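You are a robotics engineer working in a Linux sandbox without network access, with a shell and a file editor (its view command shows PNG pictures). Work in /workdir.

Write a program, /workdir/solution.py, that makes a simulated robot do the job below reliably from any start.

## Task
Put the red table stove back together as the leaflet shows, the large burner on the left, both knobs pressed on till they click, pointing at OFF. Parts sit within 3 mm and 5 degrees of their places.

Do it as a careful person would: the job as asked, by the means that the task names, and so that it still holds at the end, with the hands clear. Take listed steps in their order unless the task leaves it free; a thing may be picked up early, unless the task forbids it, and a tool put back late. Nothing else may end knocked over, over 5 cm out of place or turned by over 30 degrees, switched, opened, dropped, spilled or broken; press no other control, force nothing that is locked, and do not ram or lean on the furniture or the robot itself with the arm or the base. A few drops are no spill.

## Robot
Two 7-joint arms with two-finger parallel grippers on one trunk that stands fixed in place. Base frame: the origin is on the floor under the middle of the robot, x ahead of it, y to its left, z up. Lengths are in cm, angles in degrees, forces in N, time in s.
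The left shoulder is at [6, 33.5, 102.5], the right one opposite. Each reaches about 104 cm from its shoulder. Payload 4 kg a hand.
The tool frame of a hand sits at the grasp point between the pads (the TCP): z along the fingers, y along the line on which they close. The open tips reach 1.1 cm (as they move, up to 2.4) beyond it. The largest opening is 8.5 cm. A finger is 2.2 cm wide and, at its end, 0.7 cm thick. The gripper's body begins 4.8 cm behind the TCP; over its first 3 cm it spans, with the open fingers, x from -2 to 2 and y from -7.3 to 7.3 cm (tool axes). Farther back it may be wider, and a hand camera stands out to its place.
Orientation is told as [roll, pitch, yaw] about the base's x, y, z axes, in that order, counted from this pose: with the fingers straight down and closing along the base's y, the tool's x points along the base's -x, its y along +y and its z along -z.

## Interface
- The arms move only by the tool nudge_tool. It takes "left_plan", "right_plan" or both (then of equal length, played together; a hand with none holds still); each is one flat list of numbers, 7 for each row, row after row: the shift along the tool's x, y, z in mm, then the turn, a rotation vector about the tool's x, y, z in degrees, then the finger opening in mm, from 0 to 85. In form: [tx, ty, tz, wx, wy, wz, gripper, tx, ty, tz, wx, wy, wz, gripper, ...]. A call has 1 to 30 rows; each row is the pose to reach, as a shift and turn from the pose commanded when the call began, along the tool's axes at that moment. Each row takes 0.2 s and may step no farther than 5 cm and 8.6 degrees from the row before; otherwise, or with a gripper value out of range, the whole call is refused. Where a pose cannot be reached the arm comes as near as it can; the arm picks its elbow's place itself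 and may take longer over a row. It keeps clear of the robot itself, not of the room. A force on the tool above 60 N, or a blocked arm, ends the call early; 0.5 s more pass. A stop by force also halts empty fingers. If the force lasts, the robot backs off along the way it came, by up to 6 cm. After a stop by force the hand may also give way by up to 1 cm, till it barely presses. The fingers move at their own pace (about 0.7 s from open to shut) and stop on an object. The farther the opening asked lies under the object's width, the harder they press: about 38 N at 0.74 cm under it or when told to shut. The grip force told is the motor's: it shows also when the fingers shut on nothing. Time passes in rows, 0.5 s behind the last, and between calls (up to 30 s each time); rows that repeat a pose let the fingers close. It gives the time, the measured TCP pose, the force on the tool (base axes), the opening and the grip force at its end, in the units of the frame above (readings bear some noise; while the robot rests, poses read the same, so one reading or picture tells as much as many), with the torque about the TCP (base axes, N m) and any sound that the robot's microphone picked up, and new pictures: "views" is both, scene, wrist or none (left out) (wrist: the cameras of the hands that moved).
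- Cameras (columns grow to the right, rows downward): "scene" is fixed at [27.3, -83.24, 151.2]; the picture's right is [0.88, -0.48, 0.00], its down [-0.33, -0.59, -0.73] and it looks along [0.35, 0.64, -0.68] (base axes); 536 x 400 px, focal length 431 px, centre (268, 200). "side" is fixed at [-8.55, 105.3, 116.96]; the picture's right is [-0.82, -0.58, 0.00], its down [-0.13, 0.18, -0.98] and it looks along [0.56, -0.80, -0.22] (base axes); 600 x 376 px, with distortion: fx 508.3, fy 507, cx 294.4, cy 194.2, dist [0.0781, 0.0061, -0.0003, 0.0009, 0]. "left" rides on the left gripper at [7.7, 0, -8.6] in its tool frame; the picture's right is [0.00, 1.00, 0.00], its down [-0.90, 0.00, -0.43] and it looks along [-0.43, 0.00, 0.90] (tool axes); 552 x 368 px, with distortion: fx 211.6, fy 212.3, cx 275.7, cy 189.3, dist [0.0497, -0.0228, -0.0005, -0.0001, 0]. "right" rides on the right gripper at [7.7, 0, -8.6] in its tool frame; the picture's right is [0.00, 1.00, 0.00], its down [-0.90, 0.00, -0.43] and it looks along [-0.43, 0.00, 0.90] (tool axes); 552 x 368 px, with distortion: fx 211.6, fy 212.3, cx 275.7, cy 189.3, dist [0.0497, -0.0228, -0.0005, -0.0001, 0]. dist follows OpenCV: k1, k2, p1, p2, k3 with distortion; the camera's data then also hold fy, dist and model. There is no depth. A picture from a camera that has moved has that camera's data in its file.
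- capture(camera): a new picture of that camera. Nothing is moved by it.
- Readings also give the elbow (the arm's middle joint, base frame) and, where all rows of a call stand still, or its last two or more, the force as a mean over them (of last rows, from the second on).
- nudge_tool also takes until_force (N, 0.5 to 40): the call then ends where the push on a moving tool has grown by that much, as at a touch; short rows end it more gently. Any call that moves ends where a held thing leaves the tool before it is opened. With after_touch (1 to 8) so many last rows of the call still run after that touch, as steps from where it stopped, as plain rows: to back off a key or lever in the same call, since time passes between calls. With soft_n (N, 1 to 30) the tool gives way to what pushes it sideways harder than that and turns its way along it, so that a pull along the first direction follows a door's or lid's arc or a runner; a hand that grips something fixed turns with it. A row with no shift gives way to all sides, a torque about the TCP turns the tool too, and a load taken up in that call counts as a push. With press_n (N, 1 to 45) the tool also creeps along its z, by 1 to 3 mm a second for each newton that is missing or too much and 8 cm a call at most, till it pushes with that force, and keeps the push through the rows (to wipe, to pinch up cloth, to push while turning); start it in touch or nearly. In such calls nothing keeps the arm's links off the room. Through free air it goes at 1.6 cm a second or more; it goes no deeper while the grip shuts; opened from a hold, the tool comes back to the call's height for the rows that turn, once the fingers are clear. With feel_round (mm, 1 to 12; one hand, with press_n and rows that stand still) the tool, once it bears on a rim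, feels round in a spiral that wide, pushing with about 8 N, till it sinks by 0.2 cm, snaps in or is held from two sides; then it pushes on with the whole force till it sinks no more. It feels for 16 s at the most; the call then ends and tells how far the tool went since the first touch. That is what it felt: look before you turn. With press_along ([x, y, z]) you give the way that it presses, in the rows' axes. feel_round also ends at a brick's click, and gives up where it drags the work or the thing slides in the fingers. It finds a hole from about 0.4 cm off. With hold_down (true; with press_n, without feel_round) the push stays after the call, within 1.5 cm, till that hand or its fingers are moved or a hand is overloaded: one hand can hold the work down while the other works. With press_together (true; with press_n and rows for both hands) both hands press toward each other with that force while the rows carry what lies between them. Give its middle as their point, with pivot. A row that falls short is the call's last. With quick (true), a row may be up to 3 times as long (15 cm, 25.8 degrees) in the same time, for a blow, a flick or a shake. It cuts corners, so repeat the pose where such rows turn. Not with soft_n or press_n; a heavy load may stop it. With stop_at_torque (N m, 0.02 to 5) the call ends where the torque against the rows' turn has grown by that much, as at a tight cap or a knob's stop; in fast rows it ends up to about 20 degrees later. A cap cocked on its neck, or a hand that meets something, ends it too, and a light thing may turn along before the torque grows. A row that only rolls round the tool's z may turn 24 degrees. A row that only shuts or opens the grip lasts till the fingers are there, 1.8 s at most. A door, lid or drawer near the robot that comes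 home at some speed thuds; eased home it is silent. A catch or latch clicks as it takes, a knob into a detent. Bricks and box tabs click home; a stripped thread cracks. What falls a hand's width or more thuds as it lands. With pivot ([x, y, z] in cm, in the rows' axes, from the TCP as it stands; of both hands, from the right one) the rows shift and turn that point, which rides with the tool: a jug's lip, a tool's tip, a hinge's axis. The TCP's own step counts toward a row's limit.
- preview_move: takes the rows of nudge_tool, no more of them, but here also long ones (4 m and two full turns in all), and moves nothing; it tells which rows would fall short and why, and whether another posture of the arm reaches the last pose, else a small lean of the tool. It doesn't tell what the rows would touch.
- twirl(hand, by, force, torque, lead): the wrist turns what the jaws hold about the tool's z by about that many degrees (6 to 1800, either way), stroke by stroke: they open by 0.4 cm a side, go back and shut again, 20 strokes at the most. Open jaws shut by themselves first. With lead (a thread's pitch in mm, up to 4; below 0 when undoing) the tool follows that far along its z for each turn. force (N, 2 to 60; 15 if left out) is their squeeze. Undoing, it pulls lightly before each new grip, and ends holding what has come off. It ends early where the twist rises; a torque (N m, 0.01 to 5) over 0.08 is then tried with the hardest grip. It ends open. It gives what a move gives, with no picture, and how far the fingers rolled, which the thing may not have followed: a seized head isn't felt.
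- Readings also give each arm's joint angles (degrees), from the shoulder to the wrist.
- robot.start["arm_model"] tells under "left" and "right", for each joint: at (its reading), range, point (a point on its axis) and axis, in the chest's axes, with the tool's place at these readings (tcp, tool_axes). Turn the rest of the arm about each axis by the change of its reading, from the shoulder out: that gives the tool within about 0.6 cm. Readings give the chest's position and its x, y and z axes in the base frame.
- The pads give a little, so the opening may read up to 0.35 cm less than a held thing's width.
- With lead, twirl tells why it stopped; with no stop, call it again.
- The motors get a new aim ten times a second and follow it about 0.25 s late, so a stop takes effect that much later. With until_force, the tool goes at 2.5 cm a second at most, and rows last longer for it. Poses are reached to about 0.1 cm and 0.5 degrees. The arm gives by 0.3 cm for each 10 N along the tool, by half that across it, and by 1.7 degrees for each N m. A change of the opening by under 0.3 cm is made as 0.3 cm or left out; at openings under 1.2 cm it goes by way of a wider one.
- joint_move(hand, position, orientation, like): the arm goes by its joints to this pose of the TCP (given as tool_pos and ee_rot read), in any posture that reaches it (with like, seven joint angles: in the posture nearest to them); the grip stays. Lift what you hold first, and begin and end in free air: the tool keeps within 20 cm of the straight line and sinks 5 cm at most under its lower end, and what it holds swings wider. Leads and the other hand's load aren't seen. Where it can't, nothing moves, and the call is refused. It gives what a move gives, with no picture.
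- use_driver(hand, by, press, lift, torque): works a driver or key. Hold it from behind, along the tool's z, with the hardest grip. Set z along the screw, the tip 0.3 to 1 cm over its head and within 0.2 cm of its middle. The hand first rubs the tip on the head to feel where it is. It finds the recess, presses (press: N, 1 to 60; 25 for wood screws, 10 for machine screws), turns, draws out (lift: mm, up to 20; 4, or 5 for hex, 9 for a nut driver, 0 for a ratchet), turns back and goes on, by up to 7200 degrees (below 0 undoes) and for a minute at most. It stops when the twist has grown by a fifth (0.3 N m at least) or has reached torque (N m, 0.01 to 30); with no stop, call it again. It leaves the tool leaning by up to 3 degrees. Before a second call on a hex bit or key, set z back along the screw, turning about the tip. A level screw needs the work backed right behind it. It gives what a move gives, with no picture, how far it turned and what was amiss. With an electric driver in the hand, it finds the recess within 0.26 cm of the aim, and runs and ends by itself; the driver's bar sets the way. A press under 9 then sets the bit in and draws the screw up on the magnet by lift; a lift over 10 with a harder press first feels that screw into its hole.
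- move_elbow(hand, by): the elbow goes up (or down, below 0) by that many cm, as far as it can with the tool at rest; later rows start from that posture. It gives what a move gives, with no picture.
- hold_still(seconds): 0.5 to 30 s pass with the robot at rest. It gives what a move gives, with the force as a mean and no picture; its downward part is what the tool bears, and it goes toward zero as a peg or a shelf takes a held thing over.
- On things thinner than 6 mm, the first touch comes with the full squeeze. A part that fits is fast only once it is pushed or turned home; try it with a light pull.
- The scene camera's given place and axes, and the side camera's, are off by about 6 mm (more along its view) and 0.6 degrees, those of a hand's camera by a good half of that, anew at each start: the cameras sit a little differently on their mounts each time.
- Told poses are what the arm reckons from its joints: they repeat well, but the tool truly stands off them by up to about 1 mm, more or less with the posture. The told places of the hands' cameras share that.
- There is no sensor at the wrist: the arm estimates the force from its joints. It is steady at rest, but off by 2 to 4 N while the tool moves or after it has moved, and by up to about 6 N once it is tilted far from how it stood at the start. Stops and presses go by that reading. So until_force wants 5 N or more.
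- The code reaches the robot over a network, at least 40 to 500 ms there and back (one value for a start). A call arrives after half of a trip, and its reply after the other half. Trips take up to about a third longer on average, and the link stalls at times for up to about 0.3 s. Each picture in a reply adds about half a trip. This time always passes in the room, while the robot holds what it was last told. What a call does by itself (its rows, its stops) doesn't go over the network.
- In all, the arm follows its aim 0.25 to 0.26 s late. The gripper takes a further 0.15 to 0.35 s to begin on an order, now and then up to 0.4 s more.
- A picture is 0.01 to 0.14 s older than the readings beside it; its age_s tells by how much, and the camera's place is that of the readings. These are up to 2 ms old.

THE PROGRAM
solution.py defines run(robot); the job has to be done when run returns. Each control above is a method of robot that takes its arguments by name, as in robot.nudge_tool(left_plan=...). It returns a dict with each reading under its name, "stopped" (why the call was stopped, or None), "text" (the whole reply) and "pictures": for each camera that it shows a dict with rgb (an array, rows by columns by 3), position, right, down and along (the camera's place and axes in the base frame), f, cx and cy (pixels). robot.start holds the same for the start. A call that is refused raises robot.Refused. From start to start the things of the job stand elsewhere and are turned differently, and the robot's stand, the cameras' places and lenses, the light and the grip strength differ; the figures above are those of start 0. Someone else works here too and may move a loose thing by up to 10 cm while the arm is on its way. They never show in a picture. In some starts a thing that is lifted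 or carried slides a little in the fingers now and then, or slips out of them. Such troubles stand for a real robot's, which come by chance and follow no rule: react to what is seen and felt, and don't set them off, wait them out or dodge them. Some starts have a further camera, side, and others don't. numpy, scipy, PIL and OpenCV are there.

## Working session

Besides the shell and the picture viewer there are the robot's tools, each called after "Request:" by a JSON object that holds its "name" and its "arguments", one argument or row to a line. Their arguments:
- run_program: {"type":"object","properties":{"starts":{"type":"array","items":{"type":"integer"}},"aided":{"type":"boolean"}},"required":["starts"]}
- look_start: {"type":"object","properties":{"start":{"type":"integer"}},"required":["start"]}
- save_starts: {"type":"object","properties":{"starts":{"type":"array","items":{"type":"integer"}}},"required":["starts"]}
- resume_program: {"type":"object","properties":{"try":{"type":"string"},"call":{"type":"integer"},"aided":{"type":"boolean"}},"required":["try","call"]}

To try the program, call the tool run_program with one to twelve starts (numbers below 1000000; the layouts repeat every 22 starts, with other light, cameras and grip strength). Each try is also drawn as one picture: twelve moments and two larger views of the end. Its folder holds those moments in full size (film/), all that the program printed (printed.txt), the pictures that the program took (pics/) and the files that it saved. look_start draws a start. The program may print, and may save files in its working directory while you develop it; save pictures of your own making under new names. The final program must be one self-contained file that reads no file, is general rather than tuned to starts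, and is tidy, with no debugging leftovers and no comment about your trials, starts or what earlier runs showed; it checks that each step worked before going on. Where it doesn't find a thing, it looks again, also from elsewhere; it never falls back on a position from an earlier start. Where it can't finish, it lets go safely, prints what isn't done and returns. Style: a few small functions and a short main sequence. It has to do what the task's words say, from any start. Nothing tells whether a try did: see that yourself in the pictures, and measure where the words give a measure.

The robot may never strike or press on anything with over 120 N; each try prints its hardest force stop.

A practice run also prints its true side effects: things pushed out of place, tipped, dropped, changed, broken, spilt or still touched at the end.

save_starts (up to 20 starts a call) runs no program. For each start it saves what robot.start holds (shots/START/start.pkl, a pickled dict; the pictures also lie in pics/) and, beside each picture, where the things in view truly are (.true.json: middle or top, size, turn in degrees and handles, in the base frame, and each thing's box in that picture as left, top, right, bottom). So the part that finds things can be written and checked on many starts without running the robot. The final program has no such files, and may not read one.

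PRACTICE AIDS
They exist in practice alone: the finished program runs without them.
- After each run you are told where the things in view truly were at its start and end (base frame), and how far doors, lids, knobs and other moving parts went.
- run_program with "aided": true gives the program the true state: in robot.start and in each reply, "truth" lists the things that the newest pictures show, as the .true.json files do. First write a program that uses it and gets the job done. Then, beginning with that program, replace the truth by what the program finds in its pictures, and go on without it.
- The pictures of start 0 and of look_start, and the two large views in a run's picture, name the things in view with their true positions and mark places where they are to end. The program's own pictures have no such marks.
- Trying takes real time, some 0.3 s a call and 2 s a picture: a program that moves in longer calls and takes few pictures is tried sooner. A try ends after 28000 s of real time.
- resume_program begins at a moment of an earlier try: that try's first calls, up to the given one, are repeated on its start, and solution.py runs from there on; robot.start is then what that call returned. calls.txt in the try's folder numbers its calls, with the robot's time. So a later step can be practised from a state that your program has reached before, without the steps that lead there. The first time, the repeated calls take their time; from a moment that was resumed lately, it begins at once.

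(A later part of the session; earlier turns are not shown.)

Request:
{"name": "run_program", "arguments": {
  "starts": [632,633,634,635,636,637,638,639,640,641,642,643]
}}

```text
start 632: the program ran to its end; ended at 891 s after 461 calls; force stops 0; side effects: none; picture: runs/035_start632/film.png
truly, at the start (base frame, cm): large drip ring middle [62.9, 41.0, 74.6], turned 20.0 degrees; large burner cup middle [56.3, 25.0, 75.4], turned -34.0 degrees; large burner crown middle [54.6, -11.1, 74.8], turned -122.0 degrees; large burner cap middle [53.5, 6.6, 74.6], turned -90.0 degrees; large pan support middle [82.0, 44.2, 76.7], turned -127.0 degrees; stove knob bezel middle [79.1, 30.1, 74.4], turned 164.0 degrees; small drip ring middle [60.1, -36.6, 74.6], turned -28.0 degrees; small burner cup middle [51.6, -22.2, 75.4], turned -90.0 degrees; small burner crown middle [53.2, 16.6, 74.8], turned 160.0 degrees; small burner cap middle [58.6, -0.9, 74.6], turned -88.0 degrees; small pan support middle [81.5, -29.0, 76.7], turned 61.0 degrees; stove knob bezel middle [65.9, -21.0, 74.4], turned -141.0 degrees; black stove knob middle [67.0, 57.9, 75.2], turned -17.0 degrees; black stove knob middle [72.6, -48.6, 75.2], turned -40.0 degrees; red table stove middle [74.0, 5.0, 77.9], turned -90.0 degrees
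truly, at the end (base frame, cm): large drip ring middle [76.9, 15.4, 80.6], turned 3.0 degrees; large burner cup middle [76.9, 15.5, 81.6], turned -34.0 degrees; large burner crown middle [76.9, 15.5, 83.1], turned -92.0 degrees; large burner cap middle [76.9, 15.5, 84.0], turned -107.0 degrees; large pan support middle [76.9, 15.4, 83.0], turned -180.0 degrees; stove knob bezel middle [65.6, 9.0, 80.4], turned -151.0 degrees; small drip ring middle [76.8, -5.5, 80.6], turned 32.0 degrees; small burner cup middle [76.8, -5.5, 81.6], turned -90.0 degrees; small burner crown middle [76.8, -5.6, 83.1], turned 145.0 degrees; small burner cap middle [76.8, -5.5, 84.0], turned -88.0 degrees; small pan support middle [76.8, -5.6, 83.0], turned 90.0 degrees; stove knob bezel middle [65.7, 1.0, 80.4], turned 175.0 degrees; black stove knob middle [65.7, 9.0, 82.1], turned -90.0 degrees; black stove knob middle [65.7, 1.0, 82.1], turned -90.0 degrees
small drip ring: it is not where it was; looking again
large burner cap: it slipped out of the fingers; looking again
left knob: it slipped out of the fingers; looking again
The stove is together.

start 633: the program ran to its end; ended at 757 s after 409 calls; force stops 0; side effects: none; picture: runs/035_start633/film.png
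truly, at the start (base frame, cm): large drip ring middle [61.0, 38.8, 74.6], turned -155.0 degrees; large burner cup middle [54.7, 22.5, 75.4], turned -29.0 degrees; large burner crown middle [53.9, -17.5, 74.8], turned -91.0 degrees; large burner cap middle [58.0, 2.8, 74.6], turned 86.0 degrees; large pan support middle [90.8, 27.3, 76.7], turned -114.0 degrees; stove knob bezel middle [70.4, 20.1, 74.4], turned -92.0 degrees; small drip ring middle [60.6, -42.9, 74.6], turned -92.0 degrees; small burner cup middle [58.1, -55.9, 75.4], turned 83.0 degrees; small burner crown middle [55.7, 11.9, 74.8], turned -124.0 degrees; small burner cap middle [52.3, -8.4, 74.6], turned -96.0 degrees; small pan support middle [77.4, -44.5, 76.7], turned 167.0 degrees; stove knob bezel middle [72.4, -32.5, 74.4], turned 151.0 degrees; black stove knob middle [77.4, 28.0, 75.2], turned -167.0 degrees; black stove knob middle [56.9, -28.5, 75.2], turned 98.0 degrees
truly, at the end (base frame, cm): large drip ring middle [76.9, 5.6, 80.6], turned -180.0 degrees; large burner cup middle [76.8, 5.5, 81.6], turned -29.0 degrees; large burner crown middle [76.8, 5.5, 83.1], turned -76.0 degrees; large burner cap middle [76.9, 5.5, 84.0], turned 86.0 degrees; large pan support middle [76.9, 5.5, 83.0], turned -180.0 degrees; stove knob bezel middle [65.6, -1.0, 80.4], turned -47.0 degrees; small drip ring middle [76.9, -15.5, 80.6], turned -61.0 degrees; small burner cup middle [76.9, -15.5, 81.6], turned 113.0 degrees; small burner crown middle [76.9, -15.5, 83.1], turned -154.0 degrees; small burner cap middle [76.8, -15.5, 84.0], turned -111.0 degrees; small pan support middle [76.9, -15.5, 83.0], turned -180.0 degrees; stove knob bezel middle [65.6, -9.0, 80.4], turned 121.0 degrees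; black stove knob middle [65.7, -1.0, 82.1], turned -90.0 degrees; black stove knob middle [65.7, -9.0, 82.1], turned -90.0 degrees
The stove is together.

start 634: the program ran to its end; ended at 702 s after 385 calls; force stops 0; side effects: none; picture: runs/035_start634/film.png
truly, at the start (base frame, cm): large drip ring middle [64.6, 27.7, 74.6], turned -14.0 degrees; large burner cup middle [55.0, 7.4, 75.4], turned 95.0 degrees; large burner crown middle [57.7, -31.7, 74.8], turned -179.0 degrees; large burner cap middle [54.3, -9.6, 74.6], turned 99.0 degrees; large pan support middle [81.0, 23.2, 76.7], turned -8.0 degrees; stove knob bezel middle [62.2, 10.6, 74.4], turned 164.0 degrees; small drip ring middle [58.4, -58.5, 74.6], turned -170.0 degrees; small burner cup middle [58.6, -40.4, 75.4], turned -133.0 degrees; small burner crown middle [56.6, -0.9, 74.8], turned -89.0 degrees; small burner cap middle [54.5, -17.2, 74.6], turned 28.0 degrees; small pan support middle [75.3, -46.7, 76.7], turned -14.0 degrees; stove knob bezel middle [86.6, -59.7, 74.4], turned -127.0 degrees; black stove knob middle [77.3, 36.4, 75.2], turned 2.0 degrees; black stove knob middle [97.5, -41.7, 75.2], turned -137.0 degrees; red table stove middle [74.0, -15.0, 77.9], turned -90.0 degrees
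truly, at the end (base frame, cm): large drip ring middle [76.9, -4.5, 80.6], turned -58.0 degrees; large burner cup middle [76.8, -4.5, 81.6], turned 80.0 degrees; large burner crown middle [76.8, -4.5, 83.1], turned -163.0 degrees; large burner cap middle [76.7, -4.6, 84.0], turned 84.0 degrees; large pan support middle [76.9, -4.6, 83.0], turned 0.0 degrees; stove knob bezel middle [65.6, -11.0, 80.4], turned -151.0 degrees; small drip ring middle [76.8, -25.7, 80.6], turned -144.0 degrees; small burner cup middle [76.8, -25.6, 81.6], turned -133.0 degrees; small burner crown middle [76.8, -25.5, 83.1], turned -104.0 degrees; small burner cap middle [76.8, -25.5, 84.0], turned 27.0 degrees; small pan support middle [76.8, -25.6, 83.0], turned 0.0 degrees; stove knob bezel middle [65.6, -19.0, 80.4], turned -112.0 degrees; black stove knob middle [65.7, -11.0, 82.1], turned -90.0 degrees; black stove knob middle [65.7, -19.0, 82.1], turned -90.0 degrees
The stove is together.

start 635: the program ran to its end; ended at 991 s after 453 calls; force stops 0; side effects: none; picture: runs/035_start635/film.png
truly, at the start (base frame, cm): large drip ring middle [63.9, 35.4, 74.6], turned 123.0 degrees; large burner cup middle [70.0, 19.2, 75.4], turned 139.0 degrees; large burner crown middle [57.5, -18.2, 74.8], turned -12.0 degrees; large burner cap middle [55.6, -9.7, 74.6], turned 96.0 degrees; large pan support middle [83.1, 19.7, 76.7], turned -162.0 degrees; stove knob bezel middle [82.4, 33.1, 74.4], turned 152.0 degrees; small drip ring middle [63.6, -57.7, 74.6], turned 97.0 degrees; small burner cup middle [53.2, -40.2, 75.4], turned -21.0 degrees; small burner crown middle [57.2, 7.3, 74.8], turned -82.0 degrees; small burner cap middle [55.3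, -28.6, 74.6], turned -177.0 degrees; small pan support middle [81.4, -45.2, 76.7], turned -48.0 degrees; stove knob bezel middle [66.0, -39.9, 74.4], turned 128.0 degrees; black stove knob middle [58.0, 16.1, 75.2], turned 122.0 degrees; black stove knob middle [65.7, -47.2, 75.2], turned 80.0 degrees; red table stove middle [74.0, -10.0, 77.9], turned -90.0 degrees
truly, at the end (base frame, cm): large drip ring middle [76.7, 0.4, 80.6], turned 101.0 degrees; large burner cup middle [76.9, 0.5, 81.6], turned 89.0 degrees; large burner crown middle [76.9, 0.4, 83.1], turned -27.0 degrees; large burner cap middle [76.9, 0.5, 84.0], turned 96.0 degrees; large pan support middle [76.8, 0.5, 83.0], turned -180.0 degrees; stove knob bezel middle [65.8, -6.0, 80.4], turned 135.0 degrees; small drip ring middle [76.9, -20.5, 80.6], turned 159.0 degrees; small burner cup middle [76.8, -20.5, 81.6], turned -6.0 degrees; small burner crown middle [76.8, -20.5, 83.1], turned -97.0 degrees; small burner cap middle [76.8, -20.5, 84.0], turned -161.0 degrees; small pan support middle [77.0, -20.4, 83.0], turned 0.0 degrees; stove knob bezel middle [65.6, -14.0, 80.4], turned 173.0 degrees; black stove knob middle [65.7, -6.0, 82.1], turned -90.0 degrees; black stove knob middle [65.7, -14.0, 82.1], turned -90.0 degrees
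large drip ring: it slipped out of the fingers; looking again
large burner cup: it is not where it was; looking again
left bezel: it slipped out of the fingers; looking again
The stove is together.

start 636: the program ran to its end; ended at 855 s after 422 calls; force stops 0; side effects: none; picture: runs/035_start636/film.png
truly, at the start (base frame, cm): large drip ring middle [59.7, 33.2, 74.6], turned -92.0 degrees; large burner cup middle [55.1, 18.0, 75.4], turned -5.0 degrees; large burner crown middle [56.9, -17.3, 74.8], turned -73.0 degrees; large burner cap middle [55.1, -1.4, 74.6], turned 161.0 degrees; large pan support middle [81.0, 30.2, 76.7], turned 104.0 degrees; stove knob bezel middle [64.4, 20.4, 74.4], turned -59.0 degrees; small drip ring middle [56.5, -47.7, 74.6], turned -59.0 degrees; small burner cup middle [51.9, -26.8, 75.4], turned -19.0 degrees; small burner crown middle [56.0, 8.4, 74.8], turned 99.0 degrees; small burner cap middle [53.4, -9.4, 74.6], turned -103.0 degrees; small pan support middle [82.1, -34.7, 76.7], turned 73.0 degrees; stove knob bezel middle [59.4, -31.1, 74.4], turned 23.0 degrees; black stove knob middle [75.4, 41.9, 75.2], turned 96.0 degrees; black stove knob middle [68.8, -51.4, 75.2], turned -149.0 degrees; red table stove middle [74.0, -5.0, 77.9], turned -90.0 degrees
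truly, at the end (base frame, cm): large drip ring middle [76.8, 5.3, 80.6], turned -113.0 degrees; large burner cup middle [76.8, 5.5, 81.6], turned -5.0 degrees; large burner crown middle [76.7, 5.6, 83.1], turned -73.0 degrees; large burner cap middle [76.7, 5.6, 84.0], turned 161.0 degrees; large pan support middle [76.9, 5.3, 83.0], turned 90.0 degrees; stove knob bezel middle [65.7, -1.1, 80.4], turned 1.0 degrees; small drip ring middle [76.8, -15.6, 80.6], turned -30.0 degrees; small burner cup middle [76.8, -15.5, 81.6], turned -19.0 degrees; small burner crown middle [76.8, -15.5, 83.1], turned 69.0 degrees; small burner cap middle [76.7, -15.6, 84.0], turned -118.0 degrees; small pan support middle [76.9, -15.5, 83.0], turned 90.0 degrees; stove knob bezel middle [65.7, -9.0, 80.4], turned 37.0 degrees; black stove knob middle [65.7, -1.0, 82.1], turned -89.0 degrees; black stove knob middle [65.7, -9.0, 82.1], turned -90.0 degrees
The stove is together.

start 637: the program ran to its end; ended at 802 s after 451 calls; force stops 0; side effects: none; picture: runs/035_start637/film.png
truly, at the start (base frame, cm): large drip ring middle [57.9, 44.7, 74.6], turned 80.0 degrees; large burner cup middle [54.7, 17.1, 75.4], turned 140.0 degrees; large burner crown middle [51.8, -20.0, 74.8], turned 53.0 degrees; large burner cap middle [53.9, 0.2, 74.6], turned -93.0 degrees; large pan support middle [80.4, 27.3, 76.7], turned -110.0 degrees; stove knob bezel middle [64.7, 25.0, 74.4], turned -161.0 degrees; small drip ring middle [66.8, -55.9, 74.6], turned -32.0 degrees; small burner cup middle [61.7, -35.4, 75.4], turned -109.0 degrees; small burner crown middle [56.1, 7.4, 74.8], turned 7.0 degrees; small burner cap middle [56.2, -7.6, 74.6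], turned -90.0 degrees; small pan support middle [78.0, -36.6, 76.7], turned 165.0 degrees; stove knob bezel middle [88.7, -48.7, 74.4], turned 24.0 degrees; black stove knob middle [56.0, 27.0, 75.2], turned 49.0 degrees; black stove knob middle [56.4, -42.8, 75.2], turned 133.0 degrees; red table stove middle [74.0, -5.0, 77.9], turned -90.0 degrees
truly, at the end (base frame, cm): large drip ring middle [76.8, 5.5, 80.6], turned 50.0 degrees; large burner cup middle [76.8, 5.5, 81.6], turned 140.0 degrees; large burner crown middle [76.8, 5.4, 83.1], turned 68.0 degrees; large burner cap middle [76.8, 5.5, 84.0], turned -92.0 degrees; large pan support middle [76.9, 5.4, 83.0], turned 180.0 degrees; stove knob bezel middle [65.7, -1.0, 80.4], turned -161.0 degrees; small drip ring middle [76.9, -15.5, 80.6], turned 2.0 degrees; small burner cup middle [76.8, -15.5, 81.6], turned -94.0 degrees; small burner crown middle [76.8, -15.5, 83.1], turned -24.0 degrees; small burner cap middle [76.7, -15.5, 84.0], turned -108.0 degrees; small pan support middle [76.8, -15.5, 83.0], turned -180.0 degrees; stove knob bezel middle [65.7, -9.0, 80.4], turned 57.0 degrees; black stove knob middle [65.7, -1.0, 82.1], turned -90.0 degrees; black stove knob middle [65.7, -9.0, 82.1], turned -90.0 degrees
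large drip ring: it slipped out of the fingers; looking again
left knob: it slipped out of the fingers; looking again
The stove is together.

start 638: the program ran to its end; ended at 773 s after 400 calls; force stops 0; side effects: none; picture: runs/035_start638/film.png
truly, at the start (base frame, cm): large drip ring middle [59.7, 28.4, 74.6], turned 165.0 degrees; large burner cup middle [57.3, 10.5, 75.4], turned -82.0 degrees; large burner crown middle [57.0, -27.3, 74.8], turned -68.0 degrees; large burner cap middle [54.4, -6.4, 74.6], turned 157.0 degrees; large pan support middle [82.7, 23.2, 76.7], turned -70.0 degrees; stove knob bezel middle [67.5, 15.5, 74.4], turned -108.0 degrees; small drip ring middle [55.3, -43.8, 74.6], turned -166.0 degrees; small burner cup middle [68.6, -52.1, 75.4], turned -169.0 degrees; small burner crown middle [54.6, 2.4, 74.8], turned 173.0 degrees; small burner cap middle [55.7, -14.6, 74.6], turned -24.0 degrees; small pan support middle [82.9, -42.0, 76.7], turned 88.0 degrees; stove knob bezel middle [71.8, -36.6, 74.4], turned 160.0 degrees; black stove knob middle [74.4, 38.3, 75.2], turned -39.0 degrees; black stove knob middle [86.5, -54.9, 75.2], turned 135.0 degrees; red table stove middle [74.0, -10.0, 77.9], turned -90.0 degrees
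truly, at the end (base frame, cm): large drip ring middle [76.8, 0.5, 80.6], turned 152.0 degrees; large burner cup middle [76.8, 0.4, 81.6], turned -81.0 degrees; large burner crown middle [76.8, 0.5, 83.1], turned -68.0 degrees; large burner cap middle [76.7, 0.5, 84.0], turned 157.0 degrees; large pan support middle [76.8, 0.5, 83.0], turned -90.0 degrees; stove knob bezel middle [65.7, -6.0, 80.4], turned -62.0 degrees; small drip ring middle [76.8, -20.5, 80.6], turned -132.0 degrees; small burner cup middle [76.8, -20.5, 81.6], turned -139.0 degrees; small burner crown middle [76.8, -20.5, 83.1], turned 158.0 degrees; small burner cap middle [76.8, -20.5, 84.0], turned -23.0 degrees; small pan support middle [76.8, -20.4, 83.0], turned 90.0 degrees; stove knob bezel middle [65.6, -14.0, 80.4], turned 116.0 degrees; black stove knob middle [65.7, -6.0, 82.1], turned -90.0 degrees; black stove knob middle [65.7, -14.0, 82.1], turned -90.0 degrees
The stove is together.

start 639: the program ran to its end; ended at 778 s after 420 calls; force stops 0; side effects: none; picture: runs/035_start639/film.png
truly, at the start (base frame, cm): large drip ring middle [57.6, 42.4, 74.6], turned -41.0 degrees; large burner cup middle [56.9, 23.6, 75.4], turned -76.0 degrees; large burner crown middle [54.3, -17.5, 74.8], turned -114.0 degrees; large burner cap middle [55.8, 4.6, 74.6], turned -73.0 degrees; large pan support middle [89.1, 38.5, 76.7], turned -47.0 degrees; stove knob bezel middle [67.0, 26.5, 74.4], turned -71.0 degrees; small drip ring middle [59.1, -37.1, 74.6], turned 163.0 degrees; small burner cup middle [75.0, -30.8, 75.4], turned 141.0 degrees; small burner crown middle [57.2, 13.7, 74.8], turned 176.0 degrees; small burner cap middle [52.3,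 -6.0, 74.6], turned 156.0 degrees; small pan support middle [87.3, -32.8, 76.7], turned -48.0 degrees; stove knob bezel middle [62.0, -49.0, 74.4], turned -28.0 degrees; black stove knob middle [73.7, 25.5, 75.2], turned -110.0 degrees; black stove knob middle [71.6, -24.2, 75.2], turned -78.0 degrees
truly, at the end (base frame, cm): large drip ring middle [76.8, 10.5, 80.6], turned -71.0 degrees; large burner cup middle [76.9, 10.5, 81.6], turned -77.0 degrees; large burner crown middle [76.8, 10.5, 83.1], turned -84.0 degrees; large burner cap middle [76.8, 10.5, 84.0], turned -52.0 degrees; large pan support middle [76.9, 10.5, 83.0], turned -90.0 degrees; stove knob bezel middle [65.6, 3.9, 80.4], turned -12.0 degrees; small drip ring middle [76.7, -10.5, 80.6], turned -178.0 degrees; small burner cup middle [76.8, -10.5, 81.6], turned 157.0 degrees; small burner crown middle [76.8, -10.5, 83.1], turned 161.0 degrees; small burner cap middle [76.8, -10.5, 84.0], turned 140.0 degrees; small pan support middle [76.7, -10.5, 83.0], turned 0.0 degrees; stove knob bezel middle [65.6, -4.0, 80.4], turned 2.0 degrees; black stove knob middle [65.7, 4.0, 82.1], turned -90.0 degrees; black stove knob middle [65.7, -4.0, 82.1], turned -90.0 degrees
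large pan support: it slipped out of the fingers; looking again
The stove is together.

start 640: the program ran to its end; ended at 852 s after 443 calls; force stops 0; side effects: none; picture: runs/035_start640/film.png
truly, at the start (base frame, cm): large drip ring middle [59.7, 36.2, 74.6], turned -42.0 degrees; large burner cup middle [52.9, 17.8, 75.4], turned 21.0 degrees; large burner crown middle [55.0, -22.6, 74.8], turned 164.0 degrees; large burner cap middle [57.7, -8.6, 74.6], turned -91.0 degrees; large pan support middle [95.6, 20.3, 76.7], turned 10.0 degrees; stove knob bezel middle [72.1, 22.1, 74.4], turned -109.0 degrees; small drip ring middle [62.7, -47.7, 74.6], turned -90.0 degrees; small burner cup middle [61.9, -35.7, 75.4], turned -110.0 degrees; small burner crown middle [56.2, 2.3, 74.8], turned -104.0 degrees; small burner cap middle [50.0, -9.6, 74.6], turned 158.0 degrees; small pan support middle [76.6, -52.4, 76.7], turned -1.0 degrees; stove knob bezel middle [77.4, -37.7, 74.4], turned -31.0 degrees; black stove knob middle [82.7, 23.3, 75.2], turned 86.0 degrees; black stove knob middle [65.7, -62.4, 75.2], turned 33.0 degrees; red table stove middle [74.0, -10.0, 77.9], turned -90.0 degrees
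truly, at the end (base frame, cm): large drip ring middle [76.9, 0.5, 80.6], turned -81.0 degrees; large burner cup middle [76.9, 0.4, 81.6], turned 36.0 degrees; large burner crown middle [76.9, 0.4, 83.1], turned 178.0 degrees; large burner cap middle [76.9, 0.5, 84.0], turned -75.0 degrees; large pan support middle [76.9, 0.5, 83.0], turned 0.0 degrees; stove knob bezel middle [65.7, -6.0, 80.4], turned -94.0 degrees; small drip ring middle [76.8, -20.5, 80.6], turned -40.0 degrees; small burner cup middle [76.8, -20.4, 81.6], turned -120.0 degrees; small burner crown middle [76.8, -20.3, 83.1], turned -120.0 degrees; small burner cap middle [76.8, -20.4, 84.0], turned 141.0 degrees; small pan support middle [76.8, -20.6, 83.0], turned 90.0 degrees; stove knob bezel middle [65.6, -14.0, 80.4], turned -47.0 degrees; black stove knob middle [65.7, -6.0, 82.1], turned -90.0 degrees; black stove knob middle [65.7, -14.0, 82.1], turned -91.0 degrees
small drip ring: it slipped out of the fingers; looking again
The stove is together.

start 641: the program ran to its end; ended at 735 s after 396 calls; force stops 0; side effects: none; picture: runs/035_start641/film.png
truly, at the start (base frame, cm): large drip ring middle [61.3, 40.6, 74.6], turned -15.0 degrees; large burner cup middle [66.5, 25.6, 75.4], turned -144.0 degrees; large burner crown middle [57.7, -20.6, 74.8], turned -87.0 degrees; large burner cap middle [75.4, 23.3, 74.6], turned 172.0 degrees; large pan support middle [93.3, 22.5, 76.7], turned 51.0 degrees; stove knob bezel middle [64.8, 15.5, 74.4], turned -163.0 degrees; small drip ring middle [58.0, -51.3, 74.6], turned 17.0 degrees; small burner cup middle [55.5, -30.6, 75.4], turned 39.0 degrees; small burner crown middle [56.4, 0.6, 74.8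], turned -90.0 degrees; small burner cap middle [57.4, -8.8, 74.6], turned -114.0 degrees; small pan support middle [78.0, -44.2, 76.7], turned 25.0 degrees; stove knob bezel middle [62.1, -39.7, 74.4], turned -76.0 degrees; black stove knob middle [76.2, 38.4, 75.2], turned -16.0 degrees; black stove knob middle [69.1, -63.0, 75.2], turned -66.0 degrees
truly, at the end (base frame, cm): large drip ring middle [76.9, 0.6, 80.6], turned -57.0 degrees; large burner cup middle [76.7, 0.5, 81.6], turned -158.0 degrees; large burner crown middle [76.7, 0.6, 83.1], turned -56.0 degrees; large burner cap middle [76.7, 0.6, 84.0], turned 158.0 degrees; large pan support middle [76.9, 0.5, 83.0], turned 0.0 degrees; stove knob bezel middle [65.7, -6.0, 80.4], turned -104.0 degrees; small drip ring middle [76.8, -20.5, 80.6], turned 48.0 degrees; small burner cup middle [76.8, -20.5, 81.6], turned 54.0 degrees; small burner crown middle [76.8, -20.5, 83.1], turned -104.0 degrees; small burner cap middle [76.8, -20.5, 84.0], turned -114.0 degrees; small pan support middle [76.8, -20.5, 83.0], turned 90.0 degrees; stove knob bezel middle [65.7, -13.9, 80.4], turned -61.0 degrees; black stove knob middle [65.7, -6.0, 82.1], turned -90.0 degrees; black stove knob middle [65.7, -14.0, 82.1], turned -90.0 degrees
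The stove is together.

start 642: the program ran to its end; ended at 771 s after 415 calls; force stops 0; side effects: none; picture: runs/035_start642/film.png
truly, at the start (base frame, cm): large drip ring middle [59.5, 20.5, 74.6], turned -84.0 degrees; large burner cup middle [57.4, 6.5, 75.4], turned -97.0 degrees; large burner crown middle [54.6, -28.4, 74.8], turned -92.0 degrees; large burner cap middle [54.9, -10.7, 74.6], turned -90.0 degrees; large pan support middle [77.1, 15.7, 76.7], turned -135.0 degrees; stove knob bezel middle [64.9, 33.5, 74.4], turned -156.0 degrees; small drip ring middle [53.8, -48.7, 74.6], turned -157.0 degrees; small burner cup middle [57.2, -35.7, 75.4], turned 9.0 degrees; small burner crown middle [55.0, -2.8, 74.8], turned -84.0 degrees; small burner cap middle [55.0, -20.3, 74.6], turned -90.0 degrees; small pan support middle [74.6, -49.0, 76.7], turned -168.0 degrees; stove knob bezel middle [59.2, -67.7, 74.4], turned 39.0 degrees; black stove knob middle [76.0, 30.8, 75.2], turned 110.0 degrees; black stove knob middle [67.8, -65.6, 75.2], turned 178.0 degrees; red table stove middle [74.0, -15.0, 77.9], turned -90.0 degrees
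truly, at the end (base frame, cm): large drip ring middle [76.8, -4.5, 80.6], turned -69.0 degrees; large burner cup middle [76.9, -4.6, 81.6], turned -97.0 degrees; large burner crown middle [76.9, -4.6, 83.1], turned -91.0 degrees; large burner cap middle [76.8, -4.5, 84.0], turned -91.0 degrees; large pan support middle [76.9, -4.6, 83.0], turned 180.0 degrees; stove knob bezel middle [65.7, -11.0, 80.4], turned -156.0 degrees; small drip ring middle [76.9, -25.5, 80.6], turned -143.0 degrees; small burner cup middle [76.8, -25.5, 81.6], turned 40.0 degrees; small burner crown middle [76.8, -25.5, 83.1], turned -115.0 degrees; small burner cap middle [76.8, -25.5, 84.0], turned -87.0 degrees; small pan support middle [76.9, -25.4, 83.0], turned -180.0 degrees; stove knob bezel middle [65.7, -19.1, 80.4], turned 84.0 degrees; black stove knob middle [65.7, -11.0, 82.1], turned -90.0 degrees; black stove knob middle [65.7, -19.0, 82.1], turned -91.0 degrees
large pan support: it is not where it was; looking again
The stove is together.

start 643: the program ran to its end; ended at 804 s after 404 calls; force stops 0; side effects: none; picture: runs/035_start643/film.png
truly, at the start (base frame, cm): large drip ring middle [63.1, 36.0, 74.6], turned -176.0 degrees; large burner cup middle [55.7, 19.3, 75.4], turned 53.0 degrees; large burner crown middle [56.2, -19.6, 74.8], turned 123.0 degrees; large burner cap middle [54.1, -0.3, 74.6], turned -93.0 degrees; large pan support middle [85.4, 36.6, 76.7], turned -154.0 degrees; stove knob bezel middle [69.4, 20.7, 74.4], turned -82.0 degrees; small drip ring middle [61.4, -53.1, 74.6], turned 111.0 degrees; small burner cup middle [53.5, -29.4, 75.4], turned 61.0 degrees; small burner crown middle [58.6, 7.1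, 74.8], turned -90.0 degrees; small burner cap middle [55.0, -10.2, 74.6], turned 33.0 degrees; small pan support middle [74.8, -35.9, 76.7], turned -63.0 degrees; stove knob bezel middle [57.9, -37.8, 74.4], turned -140.0 degrees; black stove knob middle [74.0, 38.1, 75.2], turned -97.0 degrees; black stove knob middle [84.5, -47.0, 75.2], turned -73.0 degrees; red table stove middle [74.0, -5.0, 77.9], turned -90.0 degrees
truly, at the end (base frame, cm): large drip ring middle [76.8, 5.4, 80.6], turned 161.0 degrees; large burner cup middle [76.9, 5.5, 81.6], turned 53.0 degrees; large burner crown middle [76.9, 5.5, 83.1], turned 123.0 degrees; large burner cap middle [76.8, 5.5, 84.0], turned -88.0 degrees; large pan support middle [76.9, 5.4, 83.0], turned -180.0 degrees; stove knob bezel middle [65.7, -1.1, 80.4], turned -21.0 degrees; small drip ring middle [76.7, -15.5, 80.6], turned 140.0 degrees; small burner cup middle [76.8, -15.5, 81.6], turned 75.0 degrees; small burner crown middle [76.8, -15.5, 83.1], turned -91.0 degrees; small burner cap middle [76.8, -15.5, 84.0], turned 19.0 degrees; small pan support middle [76.8, -15.5, 83.0], turned 0.0 degrees; stove knob bezel middle [65.7, -9.0, 80.4], turned -79.0 degrees; black stove knob middle [65.7, -1.0, 82.1], turned -90.0 degrees; black stove knob middle [65.7, -9.0, 82.1], turned -90.0 degrees
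right bezel: the fingers did not get it; looking again
The stove is together.
```

```bash
cd /workdir; cmp core.py solution.py && cmp solution.py runs/035_start643/solution.py && echo same; cat runs/03[45]_start*/printed.txt | sed 's/^[^:]*: //' | sort | uniq -c; grep -l slipped runs/03[45]_start*/printed.txt | wc -l; grep -n "open(\|pickle\|truth\|import os" solution.py; for d in runs/0*; do [ -f $d/solution.py ] && ! grep -q "dev hooks\|truth" $d/solution.py && echo $d; done | cut -c1-8 | uniq -c
```

```text
same
     24 The stove is together.
      4 it is not where it was; looking again
     17 it slipped out of the fingers; looking again
      1 setting the small burner cup upright on the table first
      1 the fingers did not get it; looking again
12
      1 runs/004
      1 runs/005
     12 runs/030
     12 runs/034
     12 runs/035
```

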